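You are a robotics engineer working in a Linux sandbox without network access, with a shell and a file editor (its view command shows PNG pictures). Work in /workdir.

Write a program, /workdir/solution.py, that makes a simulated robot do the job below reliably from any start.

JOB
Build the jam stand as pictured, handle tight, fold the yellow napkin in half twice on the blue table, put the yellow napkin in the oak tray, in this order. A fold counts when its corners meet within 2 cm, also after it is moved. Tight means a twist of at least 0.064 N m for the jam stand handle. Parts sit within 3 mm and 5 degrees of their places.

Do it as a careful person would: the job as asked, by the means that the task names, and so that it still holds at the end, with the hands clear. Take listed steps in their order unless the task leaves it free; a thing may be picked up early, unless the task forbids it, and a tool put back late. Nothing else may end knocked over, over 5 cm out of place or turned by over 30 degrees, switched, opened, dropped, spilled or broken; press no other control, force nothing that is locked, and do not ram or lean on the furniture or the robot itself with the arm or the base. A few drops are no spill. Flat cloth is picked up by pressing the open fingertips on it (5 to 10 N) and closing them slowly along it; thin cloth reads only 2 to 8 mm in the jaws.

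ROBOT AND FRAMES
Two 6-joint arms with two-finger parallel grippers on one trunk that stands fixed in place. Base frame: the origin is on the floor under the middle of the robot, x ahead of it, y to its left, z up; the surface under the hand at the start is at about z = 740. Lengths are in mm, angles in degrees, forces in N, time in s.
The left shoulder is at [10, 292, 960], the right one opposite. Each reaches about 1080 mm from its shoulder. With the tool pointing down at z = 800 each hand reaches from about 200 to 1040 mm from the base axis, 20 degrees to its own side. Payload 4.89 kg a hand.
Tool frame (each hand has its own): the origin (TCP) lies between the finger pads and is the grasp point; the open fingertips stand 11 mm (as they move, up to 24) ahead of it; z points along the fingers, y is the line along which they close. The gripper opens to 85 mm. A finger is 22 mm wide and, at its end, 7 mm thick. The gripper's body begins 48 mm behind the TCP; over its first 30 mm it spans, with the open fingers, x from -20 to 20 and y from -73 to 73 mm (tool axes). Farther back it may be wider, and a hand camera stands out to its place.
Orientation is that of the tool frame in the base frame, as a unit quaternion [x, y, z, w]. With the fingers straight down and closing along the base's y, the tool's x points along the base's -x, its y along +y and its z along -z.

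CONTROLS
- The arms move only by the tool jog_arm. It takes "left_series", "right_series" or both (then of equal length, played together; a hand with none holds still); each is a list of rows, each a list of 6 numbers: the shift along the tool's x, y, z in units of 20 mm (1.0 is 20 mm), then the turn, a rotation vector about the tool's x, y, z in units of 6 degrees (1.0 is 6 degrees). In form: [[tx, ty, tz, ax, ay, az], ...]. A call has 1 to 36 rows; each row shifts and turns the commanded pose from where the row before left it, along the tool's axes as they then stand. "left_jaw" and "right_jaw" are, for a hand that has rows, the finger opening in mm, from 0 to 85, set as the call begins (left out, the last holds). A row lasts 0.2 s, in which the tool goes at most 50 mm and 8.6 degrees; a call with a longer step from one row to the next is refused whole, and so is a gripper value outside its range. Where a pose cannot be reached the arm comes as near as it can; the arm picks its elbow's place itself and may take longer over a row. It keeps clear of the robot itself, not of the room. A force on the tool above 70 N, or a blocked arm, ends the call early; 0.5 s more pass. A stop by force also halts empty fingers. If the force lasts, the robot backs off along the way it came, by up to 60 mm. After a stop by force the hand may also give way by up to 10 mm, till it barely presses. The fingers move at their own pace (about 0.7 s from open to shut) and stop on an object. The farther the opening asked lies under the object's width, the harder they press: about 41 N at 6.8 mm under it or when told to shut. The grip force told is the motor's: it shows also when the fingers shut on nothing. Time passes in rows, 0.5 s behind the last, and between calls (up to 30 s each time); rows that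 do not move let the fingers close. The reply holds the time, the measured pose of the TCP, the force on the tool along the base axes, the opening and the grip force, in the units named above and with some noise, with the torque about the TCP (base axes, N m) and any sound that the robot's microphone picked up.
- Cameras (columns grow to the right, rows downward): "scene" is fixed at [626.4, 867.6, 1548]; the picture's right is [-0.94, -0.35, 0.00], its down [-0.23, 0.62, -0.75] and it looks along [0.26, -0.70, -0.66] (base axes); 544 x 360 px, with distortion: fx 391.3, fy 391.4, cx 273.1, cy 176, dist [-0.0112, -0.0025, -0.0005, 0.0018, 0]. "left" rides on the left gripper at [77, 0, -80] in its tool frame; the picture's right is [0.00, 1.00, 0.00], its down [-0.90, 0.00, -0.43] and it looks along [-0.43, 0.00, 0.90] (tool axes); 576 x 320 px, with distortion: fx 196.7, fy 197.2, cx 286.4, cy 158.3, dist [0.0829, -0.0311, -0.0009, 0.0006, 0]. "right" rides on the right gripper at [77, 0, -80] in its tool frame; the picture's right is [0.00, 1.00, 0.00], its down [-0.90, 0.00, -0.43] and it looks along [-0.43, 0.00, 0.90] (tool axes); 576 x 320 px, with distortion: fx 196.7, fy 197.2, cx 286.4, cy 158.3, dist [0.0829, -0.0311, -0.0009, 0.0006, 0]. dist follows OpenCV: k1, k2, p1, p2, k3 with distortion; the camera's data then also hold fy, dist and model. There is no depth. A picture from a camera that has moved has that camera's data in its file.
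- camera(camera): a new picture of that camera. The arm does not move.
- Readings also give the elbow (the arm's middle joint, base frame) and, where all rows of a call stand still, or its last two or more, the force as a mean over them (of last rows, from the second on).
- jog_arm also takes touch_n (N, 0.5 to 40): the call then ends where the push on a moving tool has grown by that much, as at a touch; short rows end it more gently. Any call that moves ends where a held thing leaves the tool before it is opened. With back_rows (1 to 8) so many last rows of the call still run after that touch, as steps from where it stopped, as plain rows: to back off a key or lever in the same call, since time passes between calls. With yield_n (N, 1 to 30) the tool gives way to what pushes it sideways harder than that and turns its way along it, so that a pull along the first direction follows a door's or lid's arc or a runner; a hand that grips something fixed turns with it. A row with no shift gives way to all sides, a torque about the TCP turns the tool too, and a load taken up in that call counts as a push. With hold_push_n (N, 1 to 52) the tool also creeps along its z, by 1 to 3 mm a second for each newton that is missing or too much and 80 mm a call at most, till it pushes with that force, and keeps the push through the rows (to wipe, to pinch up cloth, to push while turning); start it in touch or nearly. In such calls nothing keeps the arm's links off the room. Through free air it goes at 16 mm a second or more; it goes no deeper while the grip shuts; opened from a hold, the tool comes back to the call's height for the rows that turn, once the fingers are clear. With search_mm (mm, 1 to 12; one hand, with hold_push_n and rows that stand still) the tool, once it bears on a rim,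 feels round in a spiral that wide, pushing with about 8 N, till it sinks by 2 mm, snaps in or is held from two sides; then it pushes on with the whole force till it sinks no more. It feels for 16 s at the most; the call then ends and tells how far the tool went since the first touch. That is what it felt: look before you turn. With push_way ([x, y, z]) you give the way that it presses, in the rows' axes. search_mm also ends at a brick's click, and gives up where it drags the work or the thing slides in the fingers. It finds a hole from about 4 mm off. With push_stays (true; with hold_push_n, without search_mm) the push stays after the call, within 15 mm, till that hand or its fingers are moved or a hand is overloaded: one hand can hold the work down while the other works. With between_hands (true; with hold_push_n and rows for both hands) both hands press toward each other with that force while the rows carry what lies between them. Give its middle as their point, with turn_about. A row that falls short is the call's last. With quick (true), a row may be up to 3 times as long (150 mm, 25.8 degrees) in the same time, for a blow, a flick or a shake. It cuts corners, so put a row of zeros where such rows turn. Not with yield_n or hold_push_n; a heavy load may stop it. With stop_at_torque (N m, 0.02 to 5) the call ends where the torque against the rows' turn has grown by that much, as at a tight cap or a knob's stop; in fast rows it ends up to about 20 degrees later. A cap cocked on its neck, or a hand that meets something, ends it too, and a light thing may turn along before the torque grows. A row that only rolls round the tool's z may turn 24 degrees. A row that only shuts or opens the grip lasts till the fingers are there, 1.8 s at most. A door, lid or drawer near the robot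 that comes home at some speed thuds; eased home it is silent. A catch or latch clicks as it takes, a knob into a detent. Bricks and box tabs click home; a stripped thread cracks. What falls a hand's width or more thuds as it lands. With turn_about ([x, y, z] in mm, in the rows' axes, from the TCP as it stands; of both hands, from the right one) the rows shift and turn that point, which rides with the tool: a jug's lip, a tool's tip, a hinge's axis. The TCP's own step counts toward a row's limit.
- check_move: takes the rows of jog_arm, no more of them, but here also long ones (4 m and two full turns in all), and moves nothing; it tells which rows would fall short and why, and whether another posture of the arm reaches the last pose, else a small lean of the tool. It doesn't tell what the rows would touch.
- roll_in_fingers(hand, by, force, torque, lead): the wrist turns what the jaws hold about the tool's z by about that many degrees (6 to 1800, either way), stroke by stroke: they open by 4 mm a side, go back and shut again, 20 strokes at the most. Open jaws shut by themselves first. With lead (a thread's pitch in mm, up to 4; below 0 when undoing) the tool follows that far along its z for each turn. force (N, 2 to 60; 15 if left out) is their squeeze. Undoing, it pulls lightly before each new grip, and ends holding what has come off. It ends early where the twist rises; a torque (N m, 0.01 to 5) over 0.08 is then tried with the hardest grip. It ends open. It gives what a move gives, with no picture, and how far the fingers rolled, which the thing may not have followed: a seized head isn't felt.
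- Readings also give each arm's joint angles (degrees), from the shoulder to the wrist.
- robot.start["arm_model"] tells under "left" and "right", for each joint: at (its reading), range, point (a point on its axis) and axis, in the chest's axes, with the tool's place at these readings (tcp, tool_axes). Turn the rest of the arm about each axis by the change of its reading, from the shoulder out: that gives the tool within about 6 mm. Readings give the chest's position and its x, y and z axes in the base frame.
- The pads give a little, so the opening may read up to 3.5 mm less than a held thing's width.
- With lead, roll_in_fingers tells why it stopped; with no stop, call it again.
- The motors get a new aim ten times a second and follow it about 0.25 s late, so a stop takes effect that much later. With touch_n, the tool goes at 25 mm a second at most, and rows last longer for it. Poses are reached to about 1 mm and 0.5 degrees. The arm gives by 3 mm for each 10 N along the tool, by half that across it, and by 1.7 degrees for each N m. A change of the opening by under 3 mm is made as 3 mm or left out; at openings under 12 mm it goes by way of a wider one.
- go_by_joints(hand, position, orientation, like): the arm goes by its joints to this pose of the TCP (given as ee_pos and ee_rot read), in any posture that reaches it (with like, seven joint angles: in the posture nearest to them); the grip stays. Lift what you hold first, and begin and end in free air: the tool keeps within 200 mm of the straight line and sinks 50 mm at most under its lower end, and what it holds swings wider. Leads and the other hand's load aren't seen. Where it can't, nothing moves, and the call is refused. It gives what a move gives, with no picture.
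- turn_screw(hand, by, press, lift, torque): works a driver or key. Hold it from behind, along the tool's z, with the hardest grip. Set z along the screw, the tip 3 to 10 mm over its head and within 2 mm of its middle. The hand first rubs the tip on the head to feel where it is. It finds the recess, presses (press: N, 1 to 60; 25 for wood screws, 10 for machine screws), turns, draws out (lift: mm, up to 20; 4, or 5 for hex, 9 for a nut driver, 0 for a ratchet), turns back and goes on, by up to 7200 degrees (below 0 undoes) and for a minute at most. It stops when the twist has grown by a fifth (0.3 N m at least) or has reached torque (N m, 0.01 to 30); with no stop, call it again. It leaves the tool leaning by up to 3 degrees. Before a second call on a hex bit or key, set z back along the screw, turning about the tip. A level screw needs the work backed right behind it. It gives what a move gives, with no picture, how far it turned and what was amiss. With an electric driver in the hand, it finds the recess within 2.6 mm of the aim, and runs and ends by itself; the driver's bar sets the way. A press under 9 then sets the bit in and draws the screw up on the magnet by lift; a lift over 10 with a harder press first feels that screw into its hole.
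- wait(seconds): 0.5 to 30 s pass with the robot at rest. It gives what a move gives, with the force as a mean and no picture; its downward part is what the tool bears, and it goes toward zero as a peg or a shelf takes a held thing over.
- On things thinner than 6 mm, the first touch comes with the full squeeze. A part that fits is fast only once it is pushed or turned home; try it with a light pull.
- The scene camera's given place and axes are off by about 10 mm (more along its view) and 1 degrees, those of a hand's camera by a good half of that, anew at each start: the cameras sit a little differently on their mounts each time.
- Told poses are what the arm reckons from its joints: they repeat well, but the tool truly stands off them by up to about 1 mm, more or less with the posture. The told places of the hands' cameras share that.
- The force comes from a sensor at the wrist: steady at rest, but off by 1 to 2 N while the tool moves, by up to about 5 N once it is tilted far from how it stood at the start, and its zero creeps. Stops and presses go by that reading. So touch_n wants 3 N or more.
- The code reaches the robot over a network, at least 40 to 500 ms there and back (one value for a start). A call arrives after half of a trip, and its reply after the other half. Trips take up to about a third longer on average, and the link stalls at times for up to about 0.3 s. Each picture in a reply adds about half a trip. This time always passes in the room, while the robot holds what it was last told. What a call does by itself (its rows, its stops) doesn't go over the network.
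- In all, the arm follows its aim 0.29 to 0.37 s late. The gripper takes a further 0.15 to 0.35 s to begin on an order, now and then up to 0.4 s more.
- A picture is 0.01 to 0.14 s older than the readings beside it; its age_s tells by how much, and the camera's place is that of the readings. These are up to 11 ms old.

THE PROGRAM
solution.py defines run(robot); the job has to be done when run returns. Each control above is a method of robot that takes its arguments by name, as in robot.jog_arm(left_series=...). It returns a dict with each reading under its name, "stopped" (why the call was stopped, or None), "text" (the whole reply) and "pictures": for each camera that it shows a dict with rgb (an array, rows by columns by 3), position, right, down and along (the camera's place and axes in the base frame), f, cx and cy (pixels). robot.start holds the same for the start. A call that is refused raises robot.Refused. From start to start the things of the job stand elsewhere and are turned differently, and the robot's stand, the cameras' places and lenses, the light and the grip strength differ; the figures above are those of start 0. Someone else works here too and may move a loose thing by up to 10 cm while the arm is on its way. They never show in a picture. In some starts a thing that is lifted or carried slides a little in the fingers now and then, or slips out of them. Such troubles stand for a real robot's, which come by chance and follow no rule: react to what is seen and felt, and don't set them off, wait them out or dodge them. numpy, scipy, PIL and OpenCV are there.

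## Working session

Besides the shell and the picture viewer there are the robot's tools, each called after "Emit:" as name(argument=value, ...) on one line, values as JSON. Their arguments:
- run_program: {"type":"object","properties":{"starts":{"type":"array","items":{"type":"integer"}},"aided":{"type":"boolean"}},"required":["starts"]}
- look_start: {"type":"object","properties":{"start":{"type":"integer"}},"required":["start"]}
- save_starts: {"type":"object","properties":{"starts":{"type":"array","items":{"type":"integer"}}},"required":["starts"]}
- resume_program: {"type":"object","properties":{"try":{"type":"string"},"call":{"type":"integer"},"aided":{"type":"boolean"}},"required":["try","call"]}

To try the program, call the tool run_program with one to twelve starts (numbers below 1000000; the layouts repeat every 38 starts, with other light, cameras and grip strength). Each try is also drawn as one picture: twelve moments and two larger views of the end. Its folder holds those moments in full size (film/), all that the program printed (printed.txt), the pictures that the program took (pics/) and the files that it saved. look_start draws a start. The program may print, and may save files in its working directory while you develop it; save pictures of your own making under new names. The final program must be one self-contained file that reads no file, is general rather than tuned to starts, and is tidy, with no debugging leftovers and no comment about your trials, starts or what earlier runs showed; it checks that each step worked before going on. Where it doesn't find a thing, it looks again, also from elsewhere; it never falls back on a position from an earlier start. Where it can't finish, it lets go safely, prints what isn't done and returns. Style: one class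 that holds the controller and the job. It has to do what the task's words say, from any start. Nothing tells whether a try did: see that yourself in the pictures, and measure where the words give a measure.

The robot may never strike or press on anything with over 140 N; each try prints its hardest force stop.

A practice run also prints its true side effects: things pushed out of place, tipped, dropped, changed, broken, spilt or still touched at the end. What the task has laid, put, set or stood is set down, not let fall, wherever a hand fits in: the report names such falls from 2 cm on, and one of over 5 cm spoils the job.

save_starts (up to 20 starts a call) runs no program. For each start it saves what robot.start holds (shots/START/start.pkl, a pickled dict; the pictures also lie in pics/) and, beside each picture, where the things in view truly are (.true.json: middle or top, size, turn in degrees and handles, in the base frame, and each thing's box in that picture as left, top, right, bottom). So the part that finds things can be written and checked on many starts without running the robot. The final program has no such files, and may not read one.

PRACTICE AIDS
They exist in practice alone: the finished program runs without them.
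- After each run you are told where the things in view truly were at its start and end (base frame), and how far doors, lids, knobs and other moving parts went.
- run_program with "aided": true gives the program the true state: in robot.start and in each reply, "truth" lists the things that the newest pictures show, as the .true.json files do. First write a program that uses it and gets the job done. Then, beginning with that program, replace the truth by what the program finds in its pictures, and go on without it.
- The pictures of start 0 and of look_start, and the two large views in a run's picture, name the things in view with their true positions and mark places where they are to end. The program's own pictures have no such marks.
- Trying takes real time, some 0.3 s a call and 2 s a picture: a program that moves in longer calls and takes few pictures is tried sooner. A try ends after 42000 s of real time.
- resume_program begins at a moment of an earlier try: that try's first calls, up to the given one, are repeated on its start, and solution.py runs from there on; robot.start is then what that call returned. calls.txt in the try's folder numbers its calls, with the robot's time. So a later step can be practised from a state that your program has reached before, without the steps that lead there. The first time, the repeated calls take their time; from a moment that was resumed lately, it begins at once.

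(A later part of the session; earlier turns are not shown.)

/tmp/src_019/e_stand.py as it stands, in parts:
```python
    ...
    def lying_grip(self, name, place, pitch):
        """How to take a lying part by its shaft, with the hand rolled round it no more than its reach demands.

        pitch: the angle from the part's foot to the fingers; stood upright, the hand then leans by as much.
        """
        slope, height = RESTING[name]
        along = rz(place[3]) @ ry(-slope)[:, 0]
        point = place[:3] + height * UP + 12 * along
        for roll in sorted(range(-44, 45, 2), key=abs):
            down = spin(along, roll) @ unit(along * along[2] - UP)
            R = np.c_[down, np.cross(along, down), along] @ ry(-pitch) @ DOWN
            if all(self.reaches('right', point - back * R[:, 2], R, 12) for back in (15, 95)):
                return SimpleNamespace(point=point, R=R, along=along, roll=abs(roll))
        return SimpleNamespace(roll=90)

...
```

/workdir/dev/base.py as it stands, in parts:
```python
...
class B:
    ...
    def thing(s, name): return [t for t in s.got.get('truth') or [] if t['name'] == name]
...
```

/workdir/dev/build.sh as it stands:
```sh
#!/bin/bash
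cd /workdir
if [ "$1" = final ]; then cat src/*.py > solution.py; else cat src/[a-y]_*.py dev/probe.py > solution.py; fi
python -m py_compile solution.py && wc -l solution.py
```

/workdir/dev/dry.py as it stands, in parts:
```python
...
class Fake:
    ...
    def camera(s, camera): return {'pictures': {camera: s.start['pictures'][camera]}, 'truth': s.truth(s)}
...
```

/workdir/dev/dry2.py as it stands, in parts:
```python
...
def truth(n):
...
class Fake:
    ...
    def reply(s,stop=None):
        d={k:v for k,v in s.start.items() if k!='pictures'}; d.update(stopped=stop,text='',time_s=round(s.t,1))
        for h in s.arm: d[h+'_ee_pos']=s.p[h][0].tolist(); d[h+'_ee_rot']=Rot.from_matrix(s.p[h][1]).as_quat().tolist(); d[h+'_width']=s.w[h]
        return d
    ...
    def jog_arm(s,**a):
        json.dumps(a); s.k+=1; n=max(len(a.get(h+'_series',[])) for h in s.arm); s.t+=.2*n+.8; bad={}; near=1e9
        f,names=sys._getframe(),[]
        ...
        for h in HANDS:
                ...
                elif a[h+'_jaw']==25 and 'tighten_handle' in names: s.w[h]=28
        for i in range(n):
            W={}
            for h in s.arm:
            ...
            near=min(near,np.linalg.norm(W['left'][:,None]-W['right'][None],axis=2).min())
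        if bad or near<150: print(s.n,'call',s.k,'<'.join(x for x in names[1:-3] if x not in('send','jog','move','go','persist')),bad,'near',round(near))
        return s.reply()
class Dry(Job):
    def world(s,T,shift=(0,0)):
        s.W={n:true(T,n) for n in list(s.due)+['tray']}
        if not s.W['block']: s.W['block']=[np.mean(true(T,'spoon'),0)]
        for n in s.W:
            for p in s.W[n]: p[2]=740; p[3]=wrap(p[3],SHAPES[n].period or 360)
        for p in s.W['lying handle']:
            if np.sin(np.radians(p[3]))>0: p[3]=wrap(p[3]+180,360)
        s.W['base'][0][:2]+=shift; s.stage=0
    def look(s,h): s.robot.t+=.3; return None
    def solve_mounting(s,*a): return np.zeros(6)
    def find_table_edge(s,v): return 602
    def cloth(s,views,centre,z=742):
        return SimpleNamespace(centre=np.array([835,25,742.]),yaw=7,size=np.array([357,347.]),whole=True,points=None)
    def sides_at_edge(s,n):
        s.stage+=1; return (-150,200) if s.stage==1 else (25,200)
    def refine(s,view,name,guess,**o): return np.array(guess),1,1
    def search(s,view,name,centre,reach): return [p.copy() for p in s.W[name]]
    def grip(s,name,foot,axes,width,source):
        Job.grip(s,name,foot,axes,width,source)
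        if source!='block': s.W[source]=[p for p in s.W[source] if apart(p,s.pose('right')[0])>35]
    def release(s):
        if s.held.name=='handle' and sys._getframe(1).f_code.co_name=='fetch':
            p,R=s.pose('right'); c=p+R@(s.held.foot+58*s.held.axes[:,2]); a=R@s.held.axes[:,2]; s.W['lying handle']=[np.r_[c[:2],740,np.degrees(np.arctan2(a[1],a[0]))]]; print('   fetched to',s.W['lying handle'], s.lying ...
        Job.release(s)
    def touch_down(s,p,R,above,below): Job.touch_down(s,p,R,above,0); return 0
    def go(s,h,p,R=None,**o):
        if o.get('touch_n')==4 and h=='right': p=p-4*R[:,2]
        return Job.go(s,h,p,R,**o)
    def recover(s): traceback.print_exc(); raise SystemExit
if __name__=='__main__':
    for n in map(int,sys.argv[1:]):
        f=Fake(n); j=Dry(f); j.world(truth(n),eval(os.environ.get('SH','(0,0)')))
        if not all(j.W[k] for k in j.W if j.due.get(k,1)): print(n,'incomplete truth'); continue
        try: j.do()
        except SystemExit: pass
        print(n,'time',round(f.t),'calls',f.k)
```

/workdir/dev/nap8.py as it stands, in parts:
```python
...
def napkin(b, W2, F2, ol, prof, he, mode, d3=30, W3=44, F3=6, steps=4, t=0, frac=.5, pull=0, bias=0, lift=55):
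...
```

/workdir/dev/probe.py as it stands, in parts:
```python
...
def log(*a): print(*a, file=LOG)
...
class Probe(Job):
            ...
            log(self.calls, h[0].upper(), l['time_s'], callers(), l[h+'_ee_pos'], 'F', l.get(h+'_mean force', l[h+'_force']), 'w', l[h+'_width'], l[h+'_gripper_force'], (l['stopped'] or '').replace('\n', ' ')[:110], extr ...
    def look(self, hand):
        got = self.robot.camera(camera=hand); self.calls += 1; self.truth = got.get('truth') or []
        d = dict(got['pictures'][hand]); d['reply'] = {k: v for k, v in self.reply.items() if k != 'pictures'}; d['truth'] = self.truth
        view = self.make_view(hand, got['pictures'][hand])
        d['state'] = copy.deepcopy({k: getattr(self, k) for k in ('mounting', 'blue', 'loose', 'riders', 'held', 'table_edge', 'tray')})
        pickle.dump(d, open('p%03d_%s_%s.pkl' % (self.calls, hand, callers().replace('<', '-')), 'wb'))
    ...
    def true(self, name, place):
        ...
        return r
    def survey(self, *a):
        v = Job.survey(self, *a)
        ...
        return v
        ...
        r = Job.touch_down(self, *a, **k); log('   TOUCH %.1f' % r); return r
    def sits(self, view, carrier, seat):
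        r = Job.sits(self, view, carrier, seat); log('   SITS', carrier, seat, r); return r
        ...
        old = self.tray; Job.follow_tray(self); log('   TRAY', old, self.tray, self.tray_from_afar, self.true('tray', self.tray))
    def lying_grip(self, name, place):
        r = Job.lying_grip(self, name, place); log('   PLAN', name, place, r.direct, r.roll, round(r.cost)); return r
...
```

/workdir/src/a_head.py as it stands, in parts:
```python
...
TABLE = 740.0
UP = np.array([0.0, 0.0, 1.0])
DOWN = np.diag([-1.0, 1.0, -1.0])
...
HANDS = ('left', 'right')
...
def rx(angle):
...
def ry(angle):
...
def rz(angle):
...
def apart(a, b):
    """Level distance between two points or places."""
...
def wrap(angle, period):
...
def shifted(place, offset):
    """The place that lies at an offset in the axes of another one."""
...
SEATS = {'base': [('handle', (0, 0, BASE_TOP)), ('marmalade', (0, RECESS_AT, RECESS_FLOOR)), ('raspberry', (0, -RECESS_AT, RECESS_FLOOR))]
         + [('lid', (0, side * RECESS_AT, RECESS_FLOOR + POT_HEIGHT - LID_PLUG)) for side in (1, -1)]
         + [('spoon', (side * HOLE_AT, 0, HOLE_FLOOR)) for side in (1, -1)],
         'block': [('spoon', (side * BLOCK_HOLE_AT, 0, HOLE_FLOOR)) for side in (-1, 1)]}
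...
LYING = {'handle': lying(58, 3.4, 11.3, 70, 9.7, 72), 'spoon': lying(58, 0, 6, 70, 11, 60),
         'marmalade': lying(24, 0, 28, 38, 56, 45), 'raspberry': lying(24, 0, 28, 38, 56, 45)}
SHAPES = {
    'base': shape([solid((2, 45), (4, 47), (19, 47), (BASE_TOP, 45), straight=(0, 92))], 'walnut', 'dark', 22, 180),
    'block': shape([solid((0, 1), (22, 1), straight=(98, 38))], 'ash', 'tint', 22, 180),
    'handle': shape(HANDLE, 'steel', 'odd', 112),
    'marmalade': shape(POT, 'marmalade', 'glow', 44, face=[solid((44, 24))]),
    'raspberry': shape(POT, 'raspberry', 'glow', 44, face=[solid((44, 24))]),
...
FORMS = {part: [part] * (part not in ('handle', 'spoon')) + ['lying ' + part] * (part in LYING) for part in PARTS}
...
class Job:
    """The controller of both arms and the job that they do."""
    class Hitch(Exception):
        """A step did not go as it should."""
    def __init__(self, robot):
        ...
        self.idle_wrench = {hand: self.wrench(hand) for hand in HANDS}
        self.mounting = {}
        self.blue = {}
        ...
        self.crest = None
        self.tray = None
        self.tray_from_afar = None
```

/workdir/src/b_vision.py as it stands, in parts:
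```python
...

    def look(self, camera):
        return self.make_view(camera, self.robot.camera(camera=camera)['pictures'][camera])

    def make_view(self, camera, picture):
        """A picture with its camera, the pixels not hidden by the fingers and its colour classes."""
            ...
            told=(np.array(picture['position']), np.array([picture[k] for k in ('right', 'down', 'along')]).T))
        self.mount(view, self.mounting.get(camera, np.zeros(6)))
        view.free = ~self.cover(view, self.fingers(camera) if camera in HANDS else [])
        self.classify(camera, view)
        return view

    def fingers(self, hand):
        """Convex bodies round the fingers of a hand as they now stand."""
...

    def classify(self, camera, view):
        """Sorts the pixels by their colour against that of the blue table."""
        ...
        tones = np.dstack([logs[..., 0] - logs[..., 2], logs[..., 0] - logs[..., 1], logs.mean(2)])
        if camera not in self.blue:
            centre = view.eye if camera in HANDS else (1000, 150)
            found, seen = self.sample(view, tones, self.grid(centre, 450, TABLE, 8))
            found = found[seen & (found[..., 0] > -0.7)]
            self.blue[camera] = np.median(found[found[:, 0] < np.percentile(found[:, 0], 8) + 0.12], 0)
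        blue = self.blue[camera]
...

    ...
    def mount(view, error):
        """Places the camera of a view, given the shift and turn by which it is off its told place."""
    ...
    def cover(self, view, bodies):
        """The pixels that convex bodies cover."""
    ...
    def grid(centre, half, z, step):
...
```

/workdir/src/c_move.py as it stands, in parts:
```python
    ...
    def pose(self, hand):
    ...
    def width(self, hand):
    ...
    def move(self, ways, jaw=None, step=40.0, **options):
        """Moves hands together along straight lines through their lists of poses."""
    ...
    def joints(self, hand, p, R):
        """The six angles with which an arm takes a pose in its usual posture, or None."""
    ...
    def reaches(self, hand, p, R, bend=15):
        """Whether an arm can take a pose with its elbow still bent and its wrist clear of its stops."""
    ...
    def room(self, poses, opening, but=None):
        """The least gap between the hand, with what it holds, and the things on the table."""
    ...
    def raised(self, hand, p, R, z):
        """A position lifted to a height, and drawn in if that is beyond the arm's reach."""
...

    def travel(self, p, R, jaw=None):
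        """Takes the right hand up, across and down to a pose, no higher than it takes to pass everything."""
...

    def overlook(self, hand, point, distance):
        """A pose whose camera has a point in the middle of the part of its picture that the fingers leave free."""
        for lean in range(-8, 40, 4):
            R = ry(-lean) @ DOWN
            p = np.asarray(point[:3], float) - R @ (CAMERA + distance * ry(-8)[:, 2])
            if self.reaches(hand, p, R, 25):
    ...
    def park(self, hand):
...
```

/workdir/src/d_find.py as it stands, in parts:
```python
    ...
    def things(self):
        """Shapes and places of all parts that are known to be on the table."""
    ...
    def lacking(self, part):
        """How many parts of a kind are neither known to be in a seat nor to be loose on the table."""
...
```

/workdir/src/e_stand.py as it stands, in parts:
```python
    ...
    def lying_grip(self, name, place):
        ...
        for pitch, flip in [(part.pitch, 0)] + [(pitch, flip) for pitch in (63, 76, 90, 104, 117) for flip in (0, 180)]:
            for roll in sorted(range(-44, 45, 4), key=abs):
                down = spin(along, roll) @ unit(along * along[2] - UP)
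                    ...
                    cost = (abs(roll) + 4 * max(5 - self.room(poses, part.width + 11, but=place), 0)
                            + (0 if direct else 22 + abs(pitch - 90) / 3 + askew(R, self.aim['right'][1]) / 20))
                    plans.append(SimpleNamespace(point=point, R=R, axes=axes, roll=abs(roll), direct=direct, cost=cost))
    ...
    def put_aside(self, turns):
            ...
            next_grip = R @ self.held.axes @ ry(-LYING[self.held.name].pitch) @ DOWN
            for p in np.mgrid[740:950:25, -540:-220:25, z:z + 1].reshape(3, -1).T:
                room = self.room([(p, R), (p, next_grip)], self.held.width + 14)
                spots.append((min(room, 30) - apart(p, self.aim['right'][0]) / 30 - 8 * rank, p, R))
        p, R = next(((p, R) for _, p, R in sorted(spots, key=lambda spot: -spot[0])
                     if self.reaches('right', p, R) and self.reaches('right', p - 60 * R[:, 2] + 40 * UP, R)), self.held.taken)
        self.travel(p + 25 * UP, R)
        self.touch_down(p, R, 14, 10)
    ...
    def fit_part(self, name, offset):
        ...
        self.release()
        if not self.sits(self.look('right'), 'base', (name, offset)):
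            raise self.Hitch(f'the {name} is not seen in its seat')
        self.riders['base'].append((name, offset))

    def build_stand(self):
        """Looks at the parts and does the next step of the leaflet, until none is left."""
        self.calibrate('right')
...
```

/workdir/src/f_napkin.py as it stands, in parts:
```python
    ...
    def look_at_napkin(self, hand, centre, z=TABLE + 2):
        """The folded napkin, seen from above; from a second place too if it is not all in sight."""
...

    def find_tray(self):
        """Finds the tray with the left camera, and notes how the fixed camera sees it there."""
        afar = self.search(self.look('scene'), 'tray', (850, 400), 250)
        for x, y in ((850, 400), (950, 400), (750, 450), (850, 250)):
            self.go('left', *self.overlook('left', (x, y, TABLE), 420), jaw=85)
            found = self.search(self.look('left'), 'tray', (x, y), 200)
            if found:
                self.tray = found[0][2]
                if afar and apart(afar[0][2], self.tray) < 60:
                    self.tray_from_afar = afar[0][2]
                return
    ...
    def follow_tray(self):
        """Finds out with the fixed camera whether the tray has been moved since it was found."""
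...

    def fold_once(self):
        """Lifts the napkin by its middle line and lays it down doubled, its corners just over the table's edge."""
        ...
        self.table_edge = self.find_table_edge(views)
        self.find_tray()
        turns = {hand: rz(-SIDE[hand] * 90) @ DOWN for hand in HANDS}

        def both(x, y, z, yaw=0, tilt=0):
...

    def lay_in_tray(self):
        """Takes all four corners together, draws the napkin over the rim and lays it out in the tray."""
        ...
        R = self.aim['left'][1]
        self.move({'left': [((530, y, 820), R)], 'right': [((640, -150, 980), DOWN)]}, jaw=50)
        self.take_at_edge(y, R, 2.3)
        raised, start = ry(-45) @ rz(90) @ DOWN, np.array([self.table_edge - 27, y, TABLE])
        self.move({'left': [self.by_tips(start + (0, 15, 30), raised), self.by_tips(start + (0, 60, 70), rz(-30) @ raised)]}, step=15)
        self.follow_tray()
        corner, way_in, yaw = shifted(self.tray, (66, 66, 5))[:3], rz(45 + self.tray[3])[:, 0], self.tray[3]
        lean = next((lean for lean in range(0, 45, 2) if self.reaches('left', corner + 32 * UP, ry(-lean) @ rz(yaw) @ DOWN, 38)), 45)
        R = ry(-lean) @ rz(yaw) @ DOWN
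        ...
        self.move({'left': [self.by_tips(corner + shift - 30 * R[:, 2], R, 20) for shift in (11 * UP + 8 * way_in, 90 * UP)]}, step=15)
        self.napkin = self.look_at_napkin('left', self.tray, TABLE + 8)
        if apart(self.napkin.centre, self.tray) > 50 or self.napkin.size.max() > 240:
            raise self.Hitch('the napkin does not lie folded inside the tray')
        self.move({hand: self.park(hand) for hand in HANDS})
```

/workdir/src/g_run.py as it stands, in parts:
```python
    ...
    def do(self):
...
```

View /workdir/view/a.png

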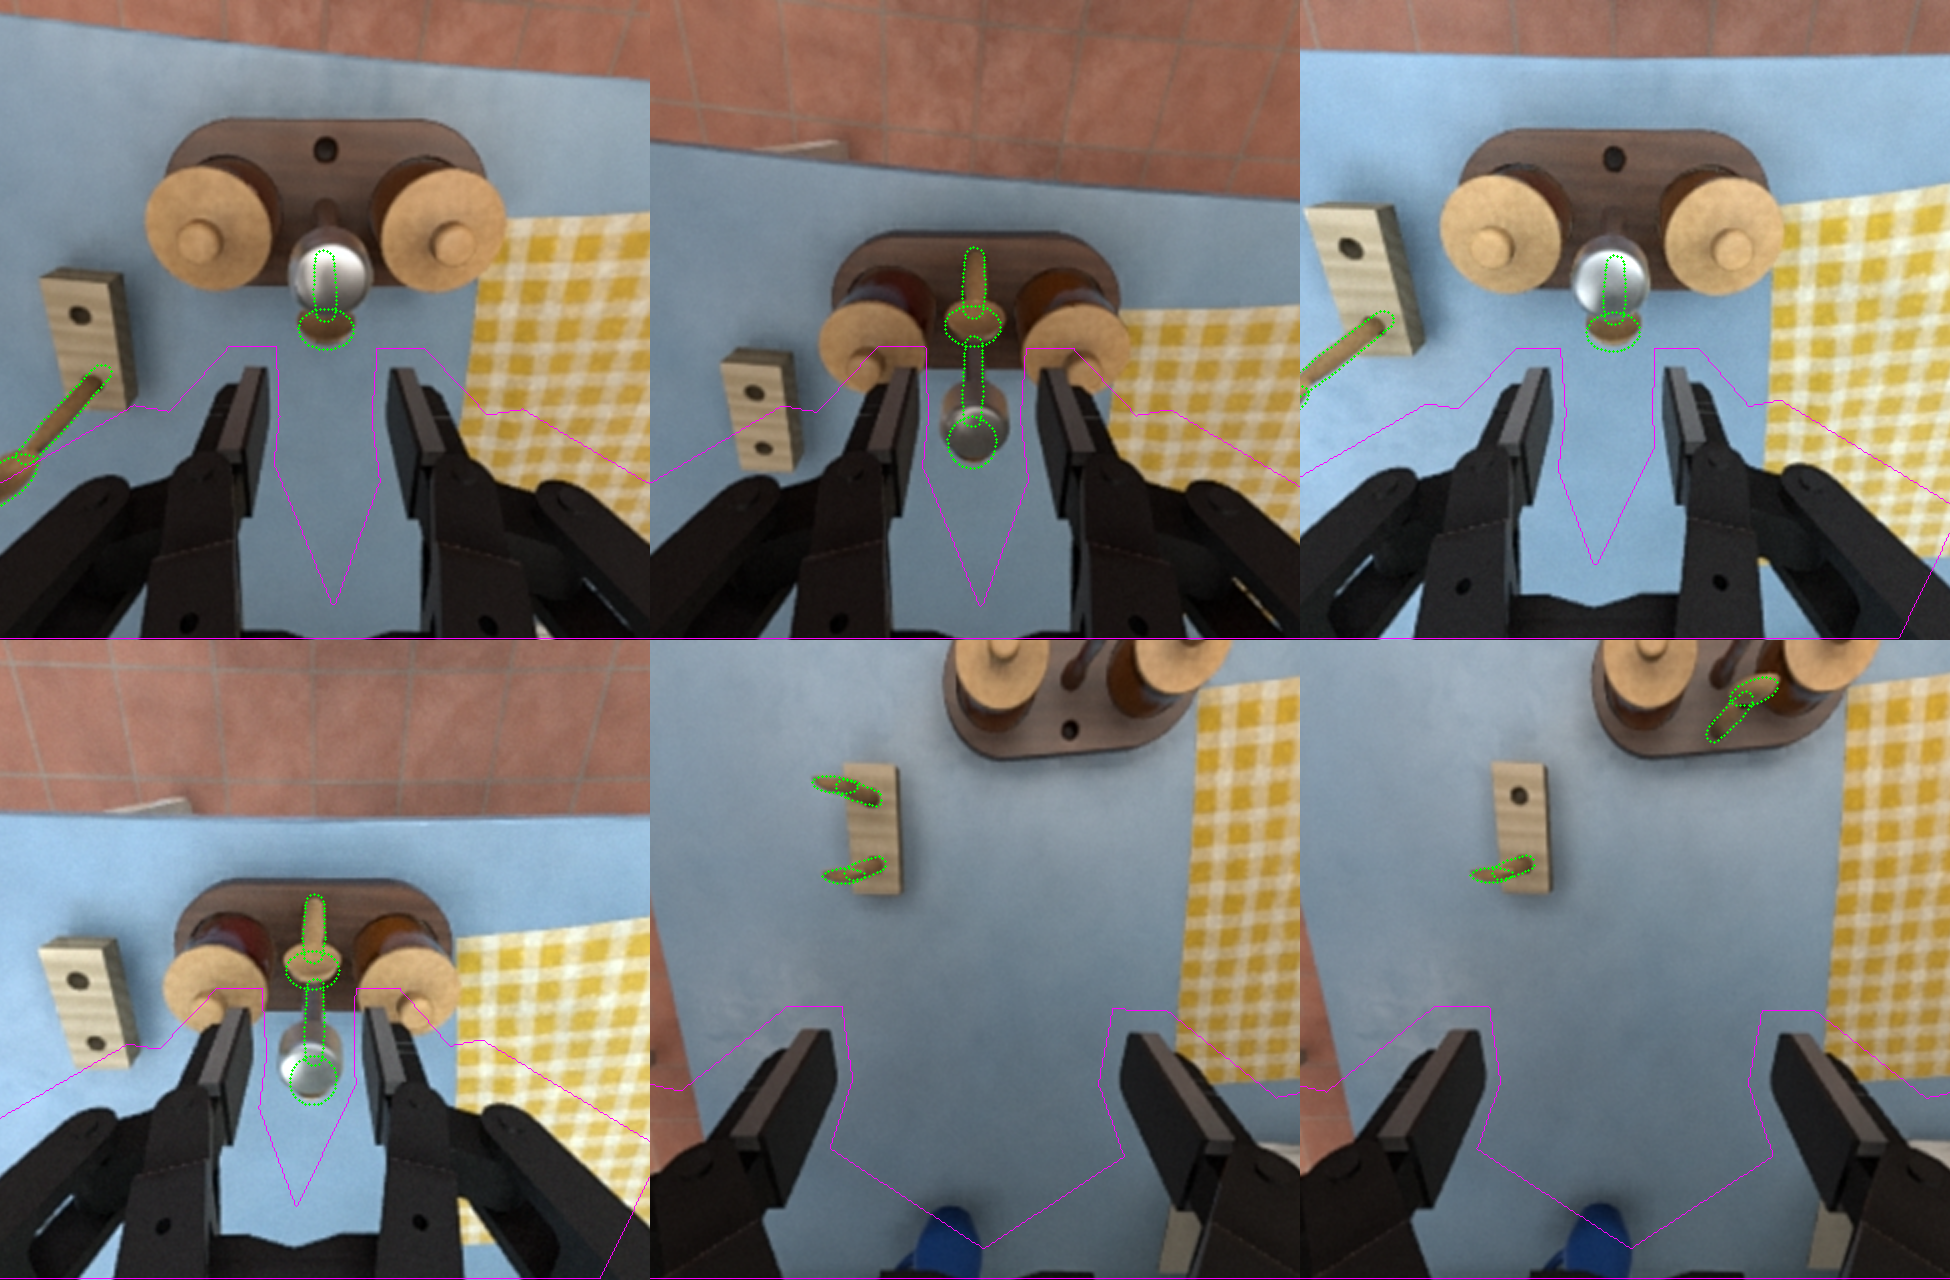

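```bash
cd /workdir; python - <<'E'
def sub(f,a,b):
    s=open(f).read(); assert s.count(a)==1,(f,a,s.count(a)); open(f,'w').write(s.replace(a,b))
def cut(f,a,b,new=''):
    s=open(f).read(); i=s.index(a); k=s.index(b,i); open(f,'w').write(s[:i]+new+s[k:])
f='src/b_vision.py'
sub(f,'''    def look(self, camera):
        return self.make_view(camera, self.robot.camera(camera=camera)['pictures'][camera])

    def make_view(self, camera, picture):''','''    def look(self, hand):
        return self.make_view(hand, self.robot.camera(camera=hand)['pictures'][hand])

    def make_view(self, hand, picture):''')
sub(f,'''        self.mount(view, self.mounting.get(camera, np.zeros(6)))
        view.free = ~self.cover(view, self.fingers(camera) if camera in HANDS else [])
        self.classify(camera, view)''','''        self.mount(view, self.mounting[hand])
        view.free = ~self.cover(view, self.fingers(hand))
        self.classify(hand, view)''')
sub(f,'''            centre = view.eye if camera in HANDS else (1000, 150)
''','')
sub(f,'self.grid(centre, 450, TABLE, 8)','self.grid(view.eye, 450, TABLE, 8)')
s=open(f).read().replace('self.blue[camera]','self.blue[hand]').replace('classify(self, camera,','classify(self, hand,').replace('if camera not in','if hand not in'); open(f,'w').write(s)
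sub('src/a_head.py',"self.mounting = {}","self.mounting = {hand: np.zeros(6) for hand in HANDS}")
sub('src/a_head.py',"        self.tray = None\n        self.tray_from_afar = None\n","")
f='src/c_move.py'
sub(f,"def overlook(self, hand, point, distance):","def overlook(self, hand, point, distance, roll=0):")
sub(f,"            R = ry(-lean) @ DOWN\n            p = np.asarray(point","            R = rx(roll) @ ry(-lean) @ DOWN\n            p = np.asarray(point")
f='src/f_napkin.py'
cut(f,'    def find_tray(','    def fold_once(')
sub(f,"        self.find_tray()\n","")
sub(f,'''    def lay_in_tray(self):''','''    def find_tray(self):
        """The tray as the right hand sees it from the side, where it is out of the left hand's way."""
        for x, y, roll in ((850, 400, 42), (950, 400, 42), (750, 400, 42), (850, 300, 32)):
            self.go('right', *self.overlook('right', (x, y, TABLE), 560, roll), jaw=85)
            found = self.search(self.look('right'), 'tray', (x, y), 250)
            if found:
                return found[0][2]
        raise self.Hitch('the tray is not found')

    def lay_in_tray(self):''')
sub(f,'''        self.move({'left': [((530, y, 820), R)], 'right': [((640, -150, 980), DOWN)]}, jaw=50)
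''','''        self.find_tray()
        self.go('left', (530, y, 820), R, jaw=50)
''')
sub(f,'''        self.follow_tray()
        corner, way_in, yaw = shifted(self.tray, (66, 66, 5))[:3], rz(45 + self.tray[3])[:, 0], self.tray[3]
''','''        tray = self.find_tray()
        corner, way_in, yaw = shifted(tray, (66, 66, 5))[:3], rz(45 + tray[3])[:, 0], tray[3]
''')
sub(f,'''        self.napkin = self.look_at_napkin('left', self.tray, TABLE + 8)
        if apart(self.napkin.centre, self.tray) > 50''','''        self.move({'right': self.park('right')})
        self.napkin = self.look_at_napkin('left', tray, TABLE + 8)
        if apart(self.napkin.centre, tray) > 50''')
sub(f,"        self.move({hand: self.park(hand) for hand in HANDS})\n","        self.move({'left': self.park('left')})\n")
f='src/d_find.py'
cut(f,'    def sits(','    def survey(','''    def note_seated(self, view, carrier, seat):
        """Counts a part as being in a seat of the base or the block if a view shows it there."""
        name, due = seat[0], shifted(self.loose[carrier][0], seat[1])
        place, sight, match = self.refine(view, name, due, play=(10, 10, 0, 0))
        clear, near = (0.42, 6) if name in ('handle', 'spoon') else (0.68, 4.5)
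        if sight > 0.3 and match > clear and apart(place, due) < near:
            self.riders[carrier].append(seat)

    def find_more(self, view, part, centre):
        """Looks for what is lacking of a kind of part, in its seats and then on the table."""
        for carrier, seats in SEATS.items():
            for seat in seats:
                if seat[0] == part and self.lacking(part) and self.loose[carrier] and seat not in self.riders[carrier]:
                    self.note_seated(view, carrier, seat)
        found = [thing for form in FORMS[part] if self.lacking(part) for thing in self.search(view, form, centre, 290)]
        for _, form, place in sorted(found, key=lambda thing: -thing[0]):
            if self.lacking(part) and all(part not in other or apart(place, at) > 35 for other, at in self.things()):
                self.loose[form].append(place)

''')
f='src/e_stand.py'
sub(f,'''        if not self.sits(self.look('right'), 'base', (name, offset)):
            raise self.Hitch(f'the {name} is not seen in its seat')
        self.riders['base'].append((name, offset))
''','''        self.note_seated(self.look('right'), 'base', (name, offset))
''')
sub(f,'''"""Looks at the parts and does the next step of the leaflet, until none is left."""''','''"""Looks at the parts and does the next step of the leaflet, until every part is seen in its seat."""''')
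f='dev/probe.py'
cut(f,'    def sits(','    def lying_grip(','''    def note_seated(self, view, carrier, seat):
        Job.note_seated(self, view, carrier, seat); log('   SITS', carrier, seat, seat in self.riders[carrier])
''')
sub(f,", 'tray')})",")})")
sub(f,'''    def lying_grip(''','''    def find_tray(self):
        r = Job.find_tray(self); log('   TRAY', r, self.true('tray', r)); return r
    def lying_grip(''')
E
bash dev/build.sh
cd dev; python - <<'E'
s=open('dry2.py').read()
a=s.index('class Dry(Job):')
s=s[:a]+'''class Dry(Job):
    def world(s,T,shift=(0,0)):
        s.W={n:true(T,n) for n in list(s.loose)+['tray']}
        if not s.W['block']: s.W['block']=[np.mean(true(T,'spoon'),0)]
        for n in s.W:
            for p in s.W[n]: p[2]=740; p[3]=wrap(p[3],SHAPES[n].period or 360)
        for p in s.W['lying handle']:
            if np.sin(np.radians(p[3]))>0: p[3]=wrap(p[3]+180,360)
        s.W['base'][0][:2]+=shift; s.stage=0; s.folds=0
    def look(s,h): s.robot.t+=.3; return None
    def solve_mounting(s,*a): return np.zeros(6)
    def find_table_edge(s,v): return 602
    def cloth(s,views,centre,z=742):
        if s.crest is not None: return SimpleNamespace(centre=np.r_[centre[:2],742.],yaw=0,size=np.array([180,180.]),whole=True,points=None)
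        return SimpleNamespace(centre=np.array([835,25,742.]),yaw=7,size=np.array([357,347.]),whole=True,points=None)
    def sides_at_edge(s,n):
        s.stage+=1; return (-150,200) if s.stage==1 else (25,200)
    def refine(s,view,name,guess,**o): return np.array(guess),1,1
    def note_seated(s,view,c,seat):
        if sys._getframe(1).f_code.co_name=='fit_part': s.riders[c].append(seat)
    def search(s,view,name,centre,reach): return [(1,name,p.copy()) for p in s.W[name]]
    def grip(s,name,foot,axes,width,source):
        Job.grip(s,name,foot,axes,width,source)
        if source!='block': s.W[source]=[p for p in s.W[source] if apart(p,s.pose('right')[0])>35]
    def release(s):
        if sys._getframe(1).f_code.co_name=='put_aside':
            n=s.held.name; p,R=s.pose('right'); c=p+R@(s.held.foot+LYING[n].middle*s.held.axes[:,2]); a=R@s.held.axes[:,2]
            form=n if a[2]>.7 else 'lying '+n
            s.W[form]=[np.r_[c[:2],740,np.degrees(np.arctan2(a[1],a[0]))]]; print('   put',form,s.W[form][0].round(),end=''); 
        Job.release(s)
    def touch_down(s,p,R,above,below): Job.touch_down(s,p,R,above,0); return 0
    def go(s,h,p,R=None,**o):
        if o.get('touch_n')==4 and h=='right': p=p-4*R[:,2]
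        return Job.go(s,h,p,R,**o)
    def recover(s): traceback.print_exc(); raise SystemExit
if __name__=='__main__':
    import time
    for n in map(int,sys.argv[1:]):
        f=Fake(n); j=Dry(f); j.world(truth(n),eval(os.environ.get('SH','(0,0)')))
        exec(os.environ.get('EX',''))
        if not all(j.W[k] for k in ('base','block','lying handle','lid','tray')): print(n,'incomplete truth'); continue
        t0=time.time()
        try: j.do()
        except SystemExit: pass
        print(n,'time',round(f.t),'calls',f.k,'cpu',round(time.time()-t0))
'''
s=s.replace("d[h+'_width']=s.w[h]","d[h+'_width']=s.w[h]; d[h+'_joint angles']=list(np.insert(s.q[h],2,0))")
s=s.replace("        if bad or near<150:","        if 'grip' in names: s.zs=[]\n        if 'bring' in names and os.environ.get('Z'): print('   carry',round(s.zmax-s.zg))\n        if bad or near<150:")
s=s.replace("        for i in range(n):\n            W={}","        s.zmax=0\n        if 'grip' in names: s.zg=s.p['right'][0][2]\n        for i in range(n):\n            W={}; s.zmax=max(s.zmax,s.p['right'][0][2])")
open('dry2.py','w').write(s)
E
Z=1 python dry2.py 0 3 2>&1 | tail -40; python dry2.py $(seq 0 37) 2>&1 | grep -v "^The jam" | cut -c1-220
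```

```text
1243 solution.py
   carry 118
   carry 44
   carry 144
   carry 144
   carry 144
   carry 38
   carry 144
The jam stand is built, and the napkin lies folded in the tray.
0 time 434 calls 128 cpu 3
   carry 132
   carry 96
   carry 44
   carry 144
   carry 144
   carry 84
   carry 132
The jam stand is built, and the napkin lies folded in the tray.
3 time 432 calls 126 cpu 3
0 time 434 calls 128 cpu 3
1 time 434 calls 128 cpu 6
2 call 13 take_lying<stand_handle {'right': (2, 4, True, np.False_, array([1083., -237.,  759.]), array([  2.,  91.,   5., 129.,  88.,  58.]), 2)} near 686
2 call 14 stay<grip<grip<take_lying<stand_handle {'right': (0, 3, True, np.False_, array([1083., -237.,  759.]), array([  2.,  91.,   5., 129.,  88.,  58.]), 0)} near 687
   put lying handle [ 944. -530.  740.  -90.]The jam stand is built, and the napkin lies folded in the tray.
2 time 459 calls 139 cpu 10
3 time 432 calls 126 cpu 2
4 time 427 calls 126 cpu 2
5 time 430 calls 128 cpu 5
6 time 429 calls 126 cpu 2
7 time 428 calls 126 cpu 2
8 time 432 calls 127 cpu 2
9 time 432 calls 126 cpu 2
10 time 429 calls 126 cpu 3
11 time 427 calls 126 cpu 2
12 time 427 calls 126 cpu 3
13 time 429 calls 126 cpu 3
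14 time 434 calls 129 cpu 8
15 time 431 calls 128 cpu 2
16 time 429 calls 128 cpu 2
17 time 430 calls 126 cpu 2
18 time 430 calls 126 cpu 2
19 time 429 calls 126 cpu 2
20 time 430 calls 126 cpu 2
21 time 430 calls 128 cpu 2
22 time 433 calls 128 cpu 2
23 time 430 calls 126 cpu 2
24 time 433 calls 128 cpu 7
25 time 432 calls 128 cpu 3
26 time 427 calls 126 cpu 2
27 time 429 calls 126 cpu 2
28 time 428 calls 126 cpu 2
29 time 431 calls 126 cpu 2
30 time 432 calls 128 cpu 5
31 time 431 calls 126 cpu 2
32 time 426 calls 126 cpu 2
33 time 433 calls 128 cpu 7
34 time 432 calls 128 cpu 2
35 time 426 calls 126 cpu 2
36 time 431 calls 128 cpu 2
37 time 430 calls 126 cpu 2
```

```bash
cd /workdir/dev; python - <<'E'
import sys; sys.argv=['x']
exec(open('dry2.py').read().split("if __name__")[0])
for n in range(38):
    f=Fake(n); j=Dry(f); j.world(truth(n)); j.loose={k:v for k,v in j.W.items() if k!='tray'}
    p=j.W['lying handle'][0]; r=j.lying_grip('handle',p); print(n,p.round(),r.direct,r.roll,round(r.cost),end=' | ')
E
grep -h -E "take_lying|fetch" ../runs/019_*/log.txt | grep -E "grip<" | cut -c1-140
```

```text
0 [1033. -222.  740.  -76.] True 20 20 | 1 [1040. -272.  740.  -54.] True 36 36 | 2 [1080. -227.  740.  -52.] False 28 58 | 3 [1019. -276.  740. -106.] True 8 8 | 4 [ 955. -234.  740.  -79.] True 4 4 | 5 [1002. -214.  740.  -49.] True 28 28 | 6 [ 978. -275.  740.  -73.] True 8 8 | 7 [1006. -234.  740.  -93.] True 8 8 | 8 [ 963. -209.  740.  -92.] True 0 0 | 9 [ 999. -230.  740. -106.] True 4 4 | 10 [ 980. -304.  740.  -98.] True 0 0 | 11 [ 952. -220.  740.  -85.] True 0 0 | 12 [1005. -213.  740.  -84.] True 12 12 | 13 [1024. -253.  740.  -96.] True 12 12 | 14 [1070. -228.  740.  -73.] True 36 36 | 15 [1001. -247.  740.  -54.] True 20 20 | 16 [1022. -272.  740.  -75.]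 True 16 16 | 17 [1007. -294.  740. -110.] True 4 4 | 18 [1001. -264.  740.  -80.] True 12 12 | 19 [1000. -255.  740.  -79.] True 12 12 | 20 [ 999. -288.  740. -109.] True 0 0 | 21 [ 999. -300.  740.  -62.] True 16 16 | 22 [1013. -258.  740.  -67.] True 20 20 | 23 [1011. -234.  740.  -83.] True 12 12 | 24 [1067. -205.  740.  -95.] True 24 24 | 25 [1042. -276.  740.  -95.] True 16 16 | 26 [ 986. -272.  740.  -77.] True 8 8 | 27 [ 979. -317.  740.  -58.] True 12 12 | 28 [1017. -272.  740.  -81.] True 12 12 | 29 [1039. -230.  740. -109.] True 12 12 | 30 [1028. -241.  740.  -61.] True 28 28 | 31 [1032. -249.  740. -118.] True 8 8 | 32 [ 967. -279.  740.  -64.] True 8 8 | 33 [1044. -214.  740.  -69.] True 28 28 | 34 [1027. -271.  740.  -76.] True 20 20 | 35 [ 963. -286.  740.  -67.] True 8 8 | 36 [1023. -217.  740.  -69.] True 20 20 | 37 [ 989. -311.  740. -102.] True 0 0 | 28 R 65.5 grip<take_lying<stand_handle [1030.1, -238.6, 768.8] F [-0.01, 0.18, 0.01] w 10.1 35.5  
24 R 52.2 grip<take_lying<fetch [1036.6, -276.9, 768.1] F [-1.09, 0.4, 0.97] w 10.1 33.4  
37 R 86.0 grip<take_lying<stand_handle [983.3, -340.0, 766.0] F [0.29, 0.25, -0.24] w 9.7 33.7  
22 R 49.0 grip<take_lying<fetch [1077.6, -239.0, 768.4] F [0.16, -0.34, 0.68] w 9.4 37.6  
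44 R 107.2 grip<take_lying<stand_handle [997.5, -243.5, 767.4] F [0.4, -0.56, -0.07] w 10.1 37.3  
20 R 43.5 grip<take_lying<stand_handle [1012.5, -289.4, 766.6] F [-0.41, 0.22, -0.53] w 9.6 36.9  
26 R 48.0 grip<take_lying<stand_handle [1004.9, -230.6, 769.1] F [0.22, -0.39, 1.64] w 10.0 40.0  
20 R 46.4 grip<take_lying<stand_handle [980.0, -290.3, 767.3] F [1.06, 0.02, 2.02] w 9.5 31.5  
20 R 39.3 grip<take_lying<stand_handle [1001.0, -248.3, 767.4] F [-0.58, -0.05, 0.43] w 10.0 40.9  
35 R 74.0 grip<take_lying<stand_handle [1001.4, -217.1, 768.3] F [-0.82, 0.45, 0.44] w 9.6 40.7  
20 R 43.6 grip<take_lying<stand_handle [992.0, -243.9, 766.3] F [0.52, 0.65, 2.08] w 9.9 40.6  
22 R 43.1 grip<take_lying<stand_handle [976.2, -317.1, 766.5] F [-0.1, -0.69, 0.73] w 9.9 35.3  
22 R 55.7 grip<take_lying<fetch [1066.0, -244.3, 767.9] F [0.96, -0.27, 0.63] w 10.0 44.3  
41 R 110.5 grip<take_lying<stand_handle [1013.3, -195.7, 769.1] F [1.04, -0.66, 0.04] w 9.5 44.3  
```

```bash
cd /workdir; python - <<'E'
def sub(f,a,b):
    s=open(f).read(); assert s.count(a)==1,(f,a,s.count(a)); open(f,'w').write(s.replace(a,b))
def cut(f,a,b,new=''):
    s=open(f).read(); i=s.index(a); k=s.index(b,i); open(f,'w').write(s[:i]+new+s[k:])
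cut('src/c_move.py','    def travel(','    def overlook(','''    def route(self, p, R, opening):
        """The lowest way of the right hand to a pose that passes everything: up, across by a slight detour or none, and down."""
        start, S = self.aim['right']
        roll, last = self.reply['right_joint angles'][6], self.joints('right', p, R)
        turns = [S, rz(last[0] - (roll + last[5]) / 2) @ DOWN, R] if last is not None and abs(last[5] - roll) > 140 else [S, R]
        blend = Slerp(np.linspace(0, 1, len(turns)), Rotation.from_matrix(turns))(np.linspace(0, 1, 26)).as_matrix()
        gap = np.clip(self.room([(p, R)], opening) - 3, 6, 16)
        for z in np.arange(min(start[2], p[2], 1000), 1020, 12):
            a, b = self.raised('right', start, S, z), self.raised('right', p, R, z)
            for detour in (0, 0.25, -0.25, 0.45, -0.45) if self.held else (0,):
                middle = (a + b) / 2 + detour * np.cross(UP, b - a)
                if (self.room(zip(np.linspace([a, middle], [middle, b], 13, axis=1).reshape(-1, 3), blend), opening) > gap
                        and (not detour or self.reaches('right', middle, blend[13]))):
                    return [(a, S), (middle, blend[13]), (b, R), (p, R)]
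        return [(a, S), ((a + b) / 2, blend[13]), (b, R), (p, R)]

    def travel(self, p, R, jaw=None):
        self.move({'right': self.route(p, R, max(self.width('right'), jaw or 0))}, jaw, 30 if self.held else 40)

''')
f='src/e_stand.py'
sub(f,"range(-44, 45, 4)","range(-44, 45, 2)")
sub(f,"(0 if direct else 22 + abs","(40 * (abs(roll) > 26) if direct else 22 + abs")
sub(f,"np.mgrid[740:950:25, -540:-220:25, z:z + 1]","np.mgrid[740:960:20, -540:-200:25, z:z + 1]")
sub(f,"min(room, 30) - apart(p, self.aim['right'][0]) / 30 - 8 * rank","min(room, 22) - apart(p, self.aim['right'][0]) / 25 - 6 * rank")
E
cd dev; Z=1 python dry2.py $(seq 0 37) 2>&1 | grep -v "^The jam" | tr -s ' \n' ' ' | sed 's/carry //g; s/cpu \([0-9]*\)/cpu \1\n/g; s/The jam[a-z ,]*\.//' | cut -c1-250
```

```text
 110 44 44 95 95 38 96 0 time 433 calls 128 cpu 4
 put lying handle [ 762. -457. 740. -90.] 107 44 44 95 95 38 96 1 time 461 calls 137 cpu 17
 2 call 13 take_lying<stand_handle {'right': (2, 4, True, np.False_, array([1083., -237., 759.]), array([ 2., 91., 5., 129., 88., 58.]), 2)} near 686 2 call 14 stay<grip<grip<take_lying<stand_handle {'right': (0, 3, True, np.False_, array([1083., -23
 107 44 44 95 95 38 72 3 time 431 calls 126 cpu 3
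 107 44 44 95 95 38 108 4 time 428 calls 126 cpu 4
 110 44 44 95 95 38 84 5 time 431 calls 128 cpu 12
 107 44 44 95 95 38 96 6 time 431 calls 126 cpu 5
 107 44 44 95 95 38 84 7 time 428 calls 126 cpu 5
 107 44 48 95 132 38 108 8 time 432 calls 127 cpu 7
 107 44 44 95 132 38 108 9 time 432 calls 126 cpu 7
 107 44 44 95 95 38 84 10 time 430 calls 126 cpu 5
 107 44 44 95 95 38 84 11 time 427 calls 126 cpu 5
 107 44 44 95 95 38 72 12 time 428 calls 126 cpu 6
 107 44 44 95 95 38 108 13 time 431 calls 126 cpu 6
 put lying handle [ 804. -453. 740. -90.] 107 44 44 95 95 38 108 14 time 464 calls 140 cpu 30
 110 44 44 95 95 38 84 15 time 431 calls 128 cpu 4
 110 44 44 95 95 38 84 16 time 431 calls 128 cpu 4
 107 44 44 95 95 38 84 17 time 430 calls 126 cpu 4
 107 44 44 95 95 38 108 18 time 430 calls 126 cpu 5
 120 44 44 95 95 38 96 19 time 429 calls 126 cpu 5
 132 44 44 95 95 38 84 20 time 431 calls 126 cpu 5
 119 44 44 95 95 38 96 21 time 431 calls 128 cpu 6
 110 44 44 95 95 38 108 22 time 434 calls 128 cpu 6
 119 44 44 95 95 38 108 23 time 432 calls 126 cpu 6
 110 44 44 95 95 38 84 24 time 434 calls 128 cpu 21
 107 44 44 95 95 38 84 25 time 431 calls 126 cpu 6
 107 44 44 95 95 38 84 26 time 428 calls 126 cpu 6
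 119 44 44 95 95 38 108 27 time 430 calls 126 cpu 4
 107 44 44 95 95 38 108 28 time 430 calls 126 cpu 5
 107 44 72 95 132 38 108 29 time 432 calls 126 cpu 6
 110 44 44 95 95 38 108 30 time 434 calls 128 cpu 13
 120 44 44 95 95 38 108 31 time 432 calls 126 cpu 5
 108 44 44 95 95 38 72 32 time 428 calls 126 cpu 5
 110 44 44 95 95 38 84 33 time 434 calls 128 cpu 20
 130 44 44 95 95 38 96 34 time 432 calls 128 cpu 7
 107 44 44 95 95 38 108 35 time 428 calls 126 cpu 4
 110 44 44 95 95 38 108 36 time 432 calls 128 cpu 5
 120 44 44 95 95 38 84 37 time 430 calls 126 cpu 5
 
```

```bash
cd /workdir; python - <<'E'
def sub(f,a,b):
    s=open(f).read(); assert s.count(a)==1,(f,a,s.count(a)); open(f,'w').write(s.replace(a,b))
f='src/e_stand.py'
sub(f,"np.mgrid[740:960:20, -540:-200:25, z:z + 1]","np.mgrid[740:1010:20, -540:-200:25, z:z + 1]")
sub(f,"- 6 * rank, p, R))","- 6 * rank, p, R, next_grip))")
sub(f,'''        p, R = next(((p, R) for _, p, R in sorted(spots, key=lambda spot: -spot[0])
                     if self.reaches('right', p, R) and self.reaches('right', p - 60 * R[:, 2] + 40 * UP, R)), self.held.taken)
''','''        p, R = next(((p, R) for _, p, R, S in sorted(spots, key=lambda spot: -spot[0])
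                     if self.reaches('right', p + 40 * UP, R) and self.reaches('right', p - 60 * S[:, 2] - (25, 0, 0), S)), self.held.taken)
''')
E
cd dev; python dry2.py 1 2 14 2>&1 | cut -c1-200; cd ..; bash dev/build.sh
```

```text
   put lying handle [1002. -282.  740.  -90.]The jam stand is built, and the napkin lies folded in the tray.
1 time 460 calls 137 cpu 27
2 call 13 take_lying<stand_handle {'right': (2, 4, True, np.False_, array([1083., -237.,  759.]), array([  2.,  91.,   5., 129.,  88.,  58.]), 2)} near 686
2 call 14 stay<grip<grip<take_lying<stand_handle {'right': (0, 3, True, np.False_, array([1083., -237.,  759.]), array([  2.,  91.,   5., 129.,  88.,  58.]), 0)} near 687
   put lying handle [1004. -230.  740.  -90.]The jam stand is built, and the napkin lies folded in the tray.
2 time 459 calls 139 cpu 32
   put lying handle [ 804. -453.  740.  -90.]The jam stand is built, and the napkin lies folded in the tray.
14 time 464 calls 140 cpu 33
1247 solution.py
```

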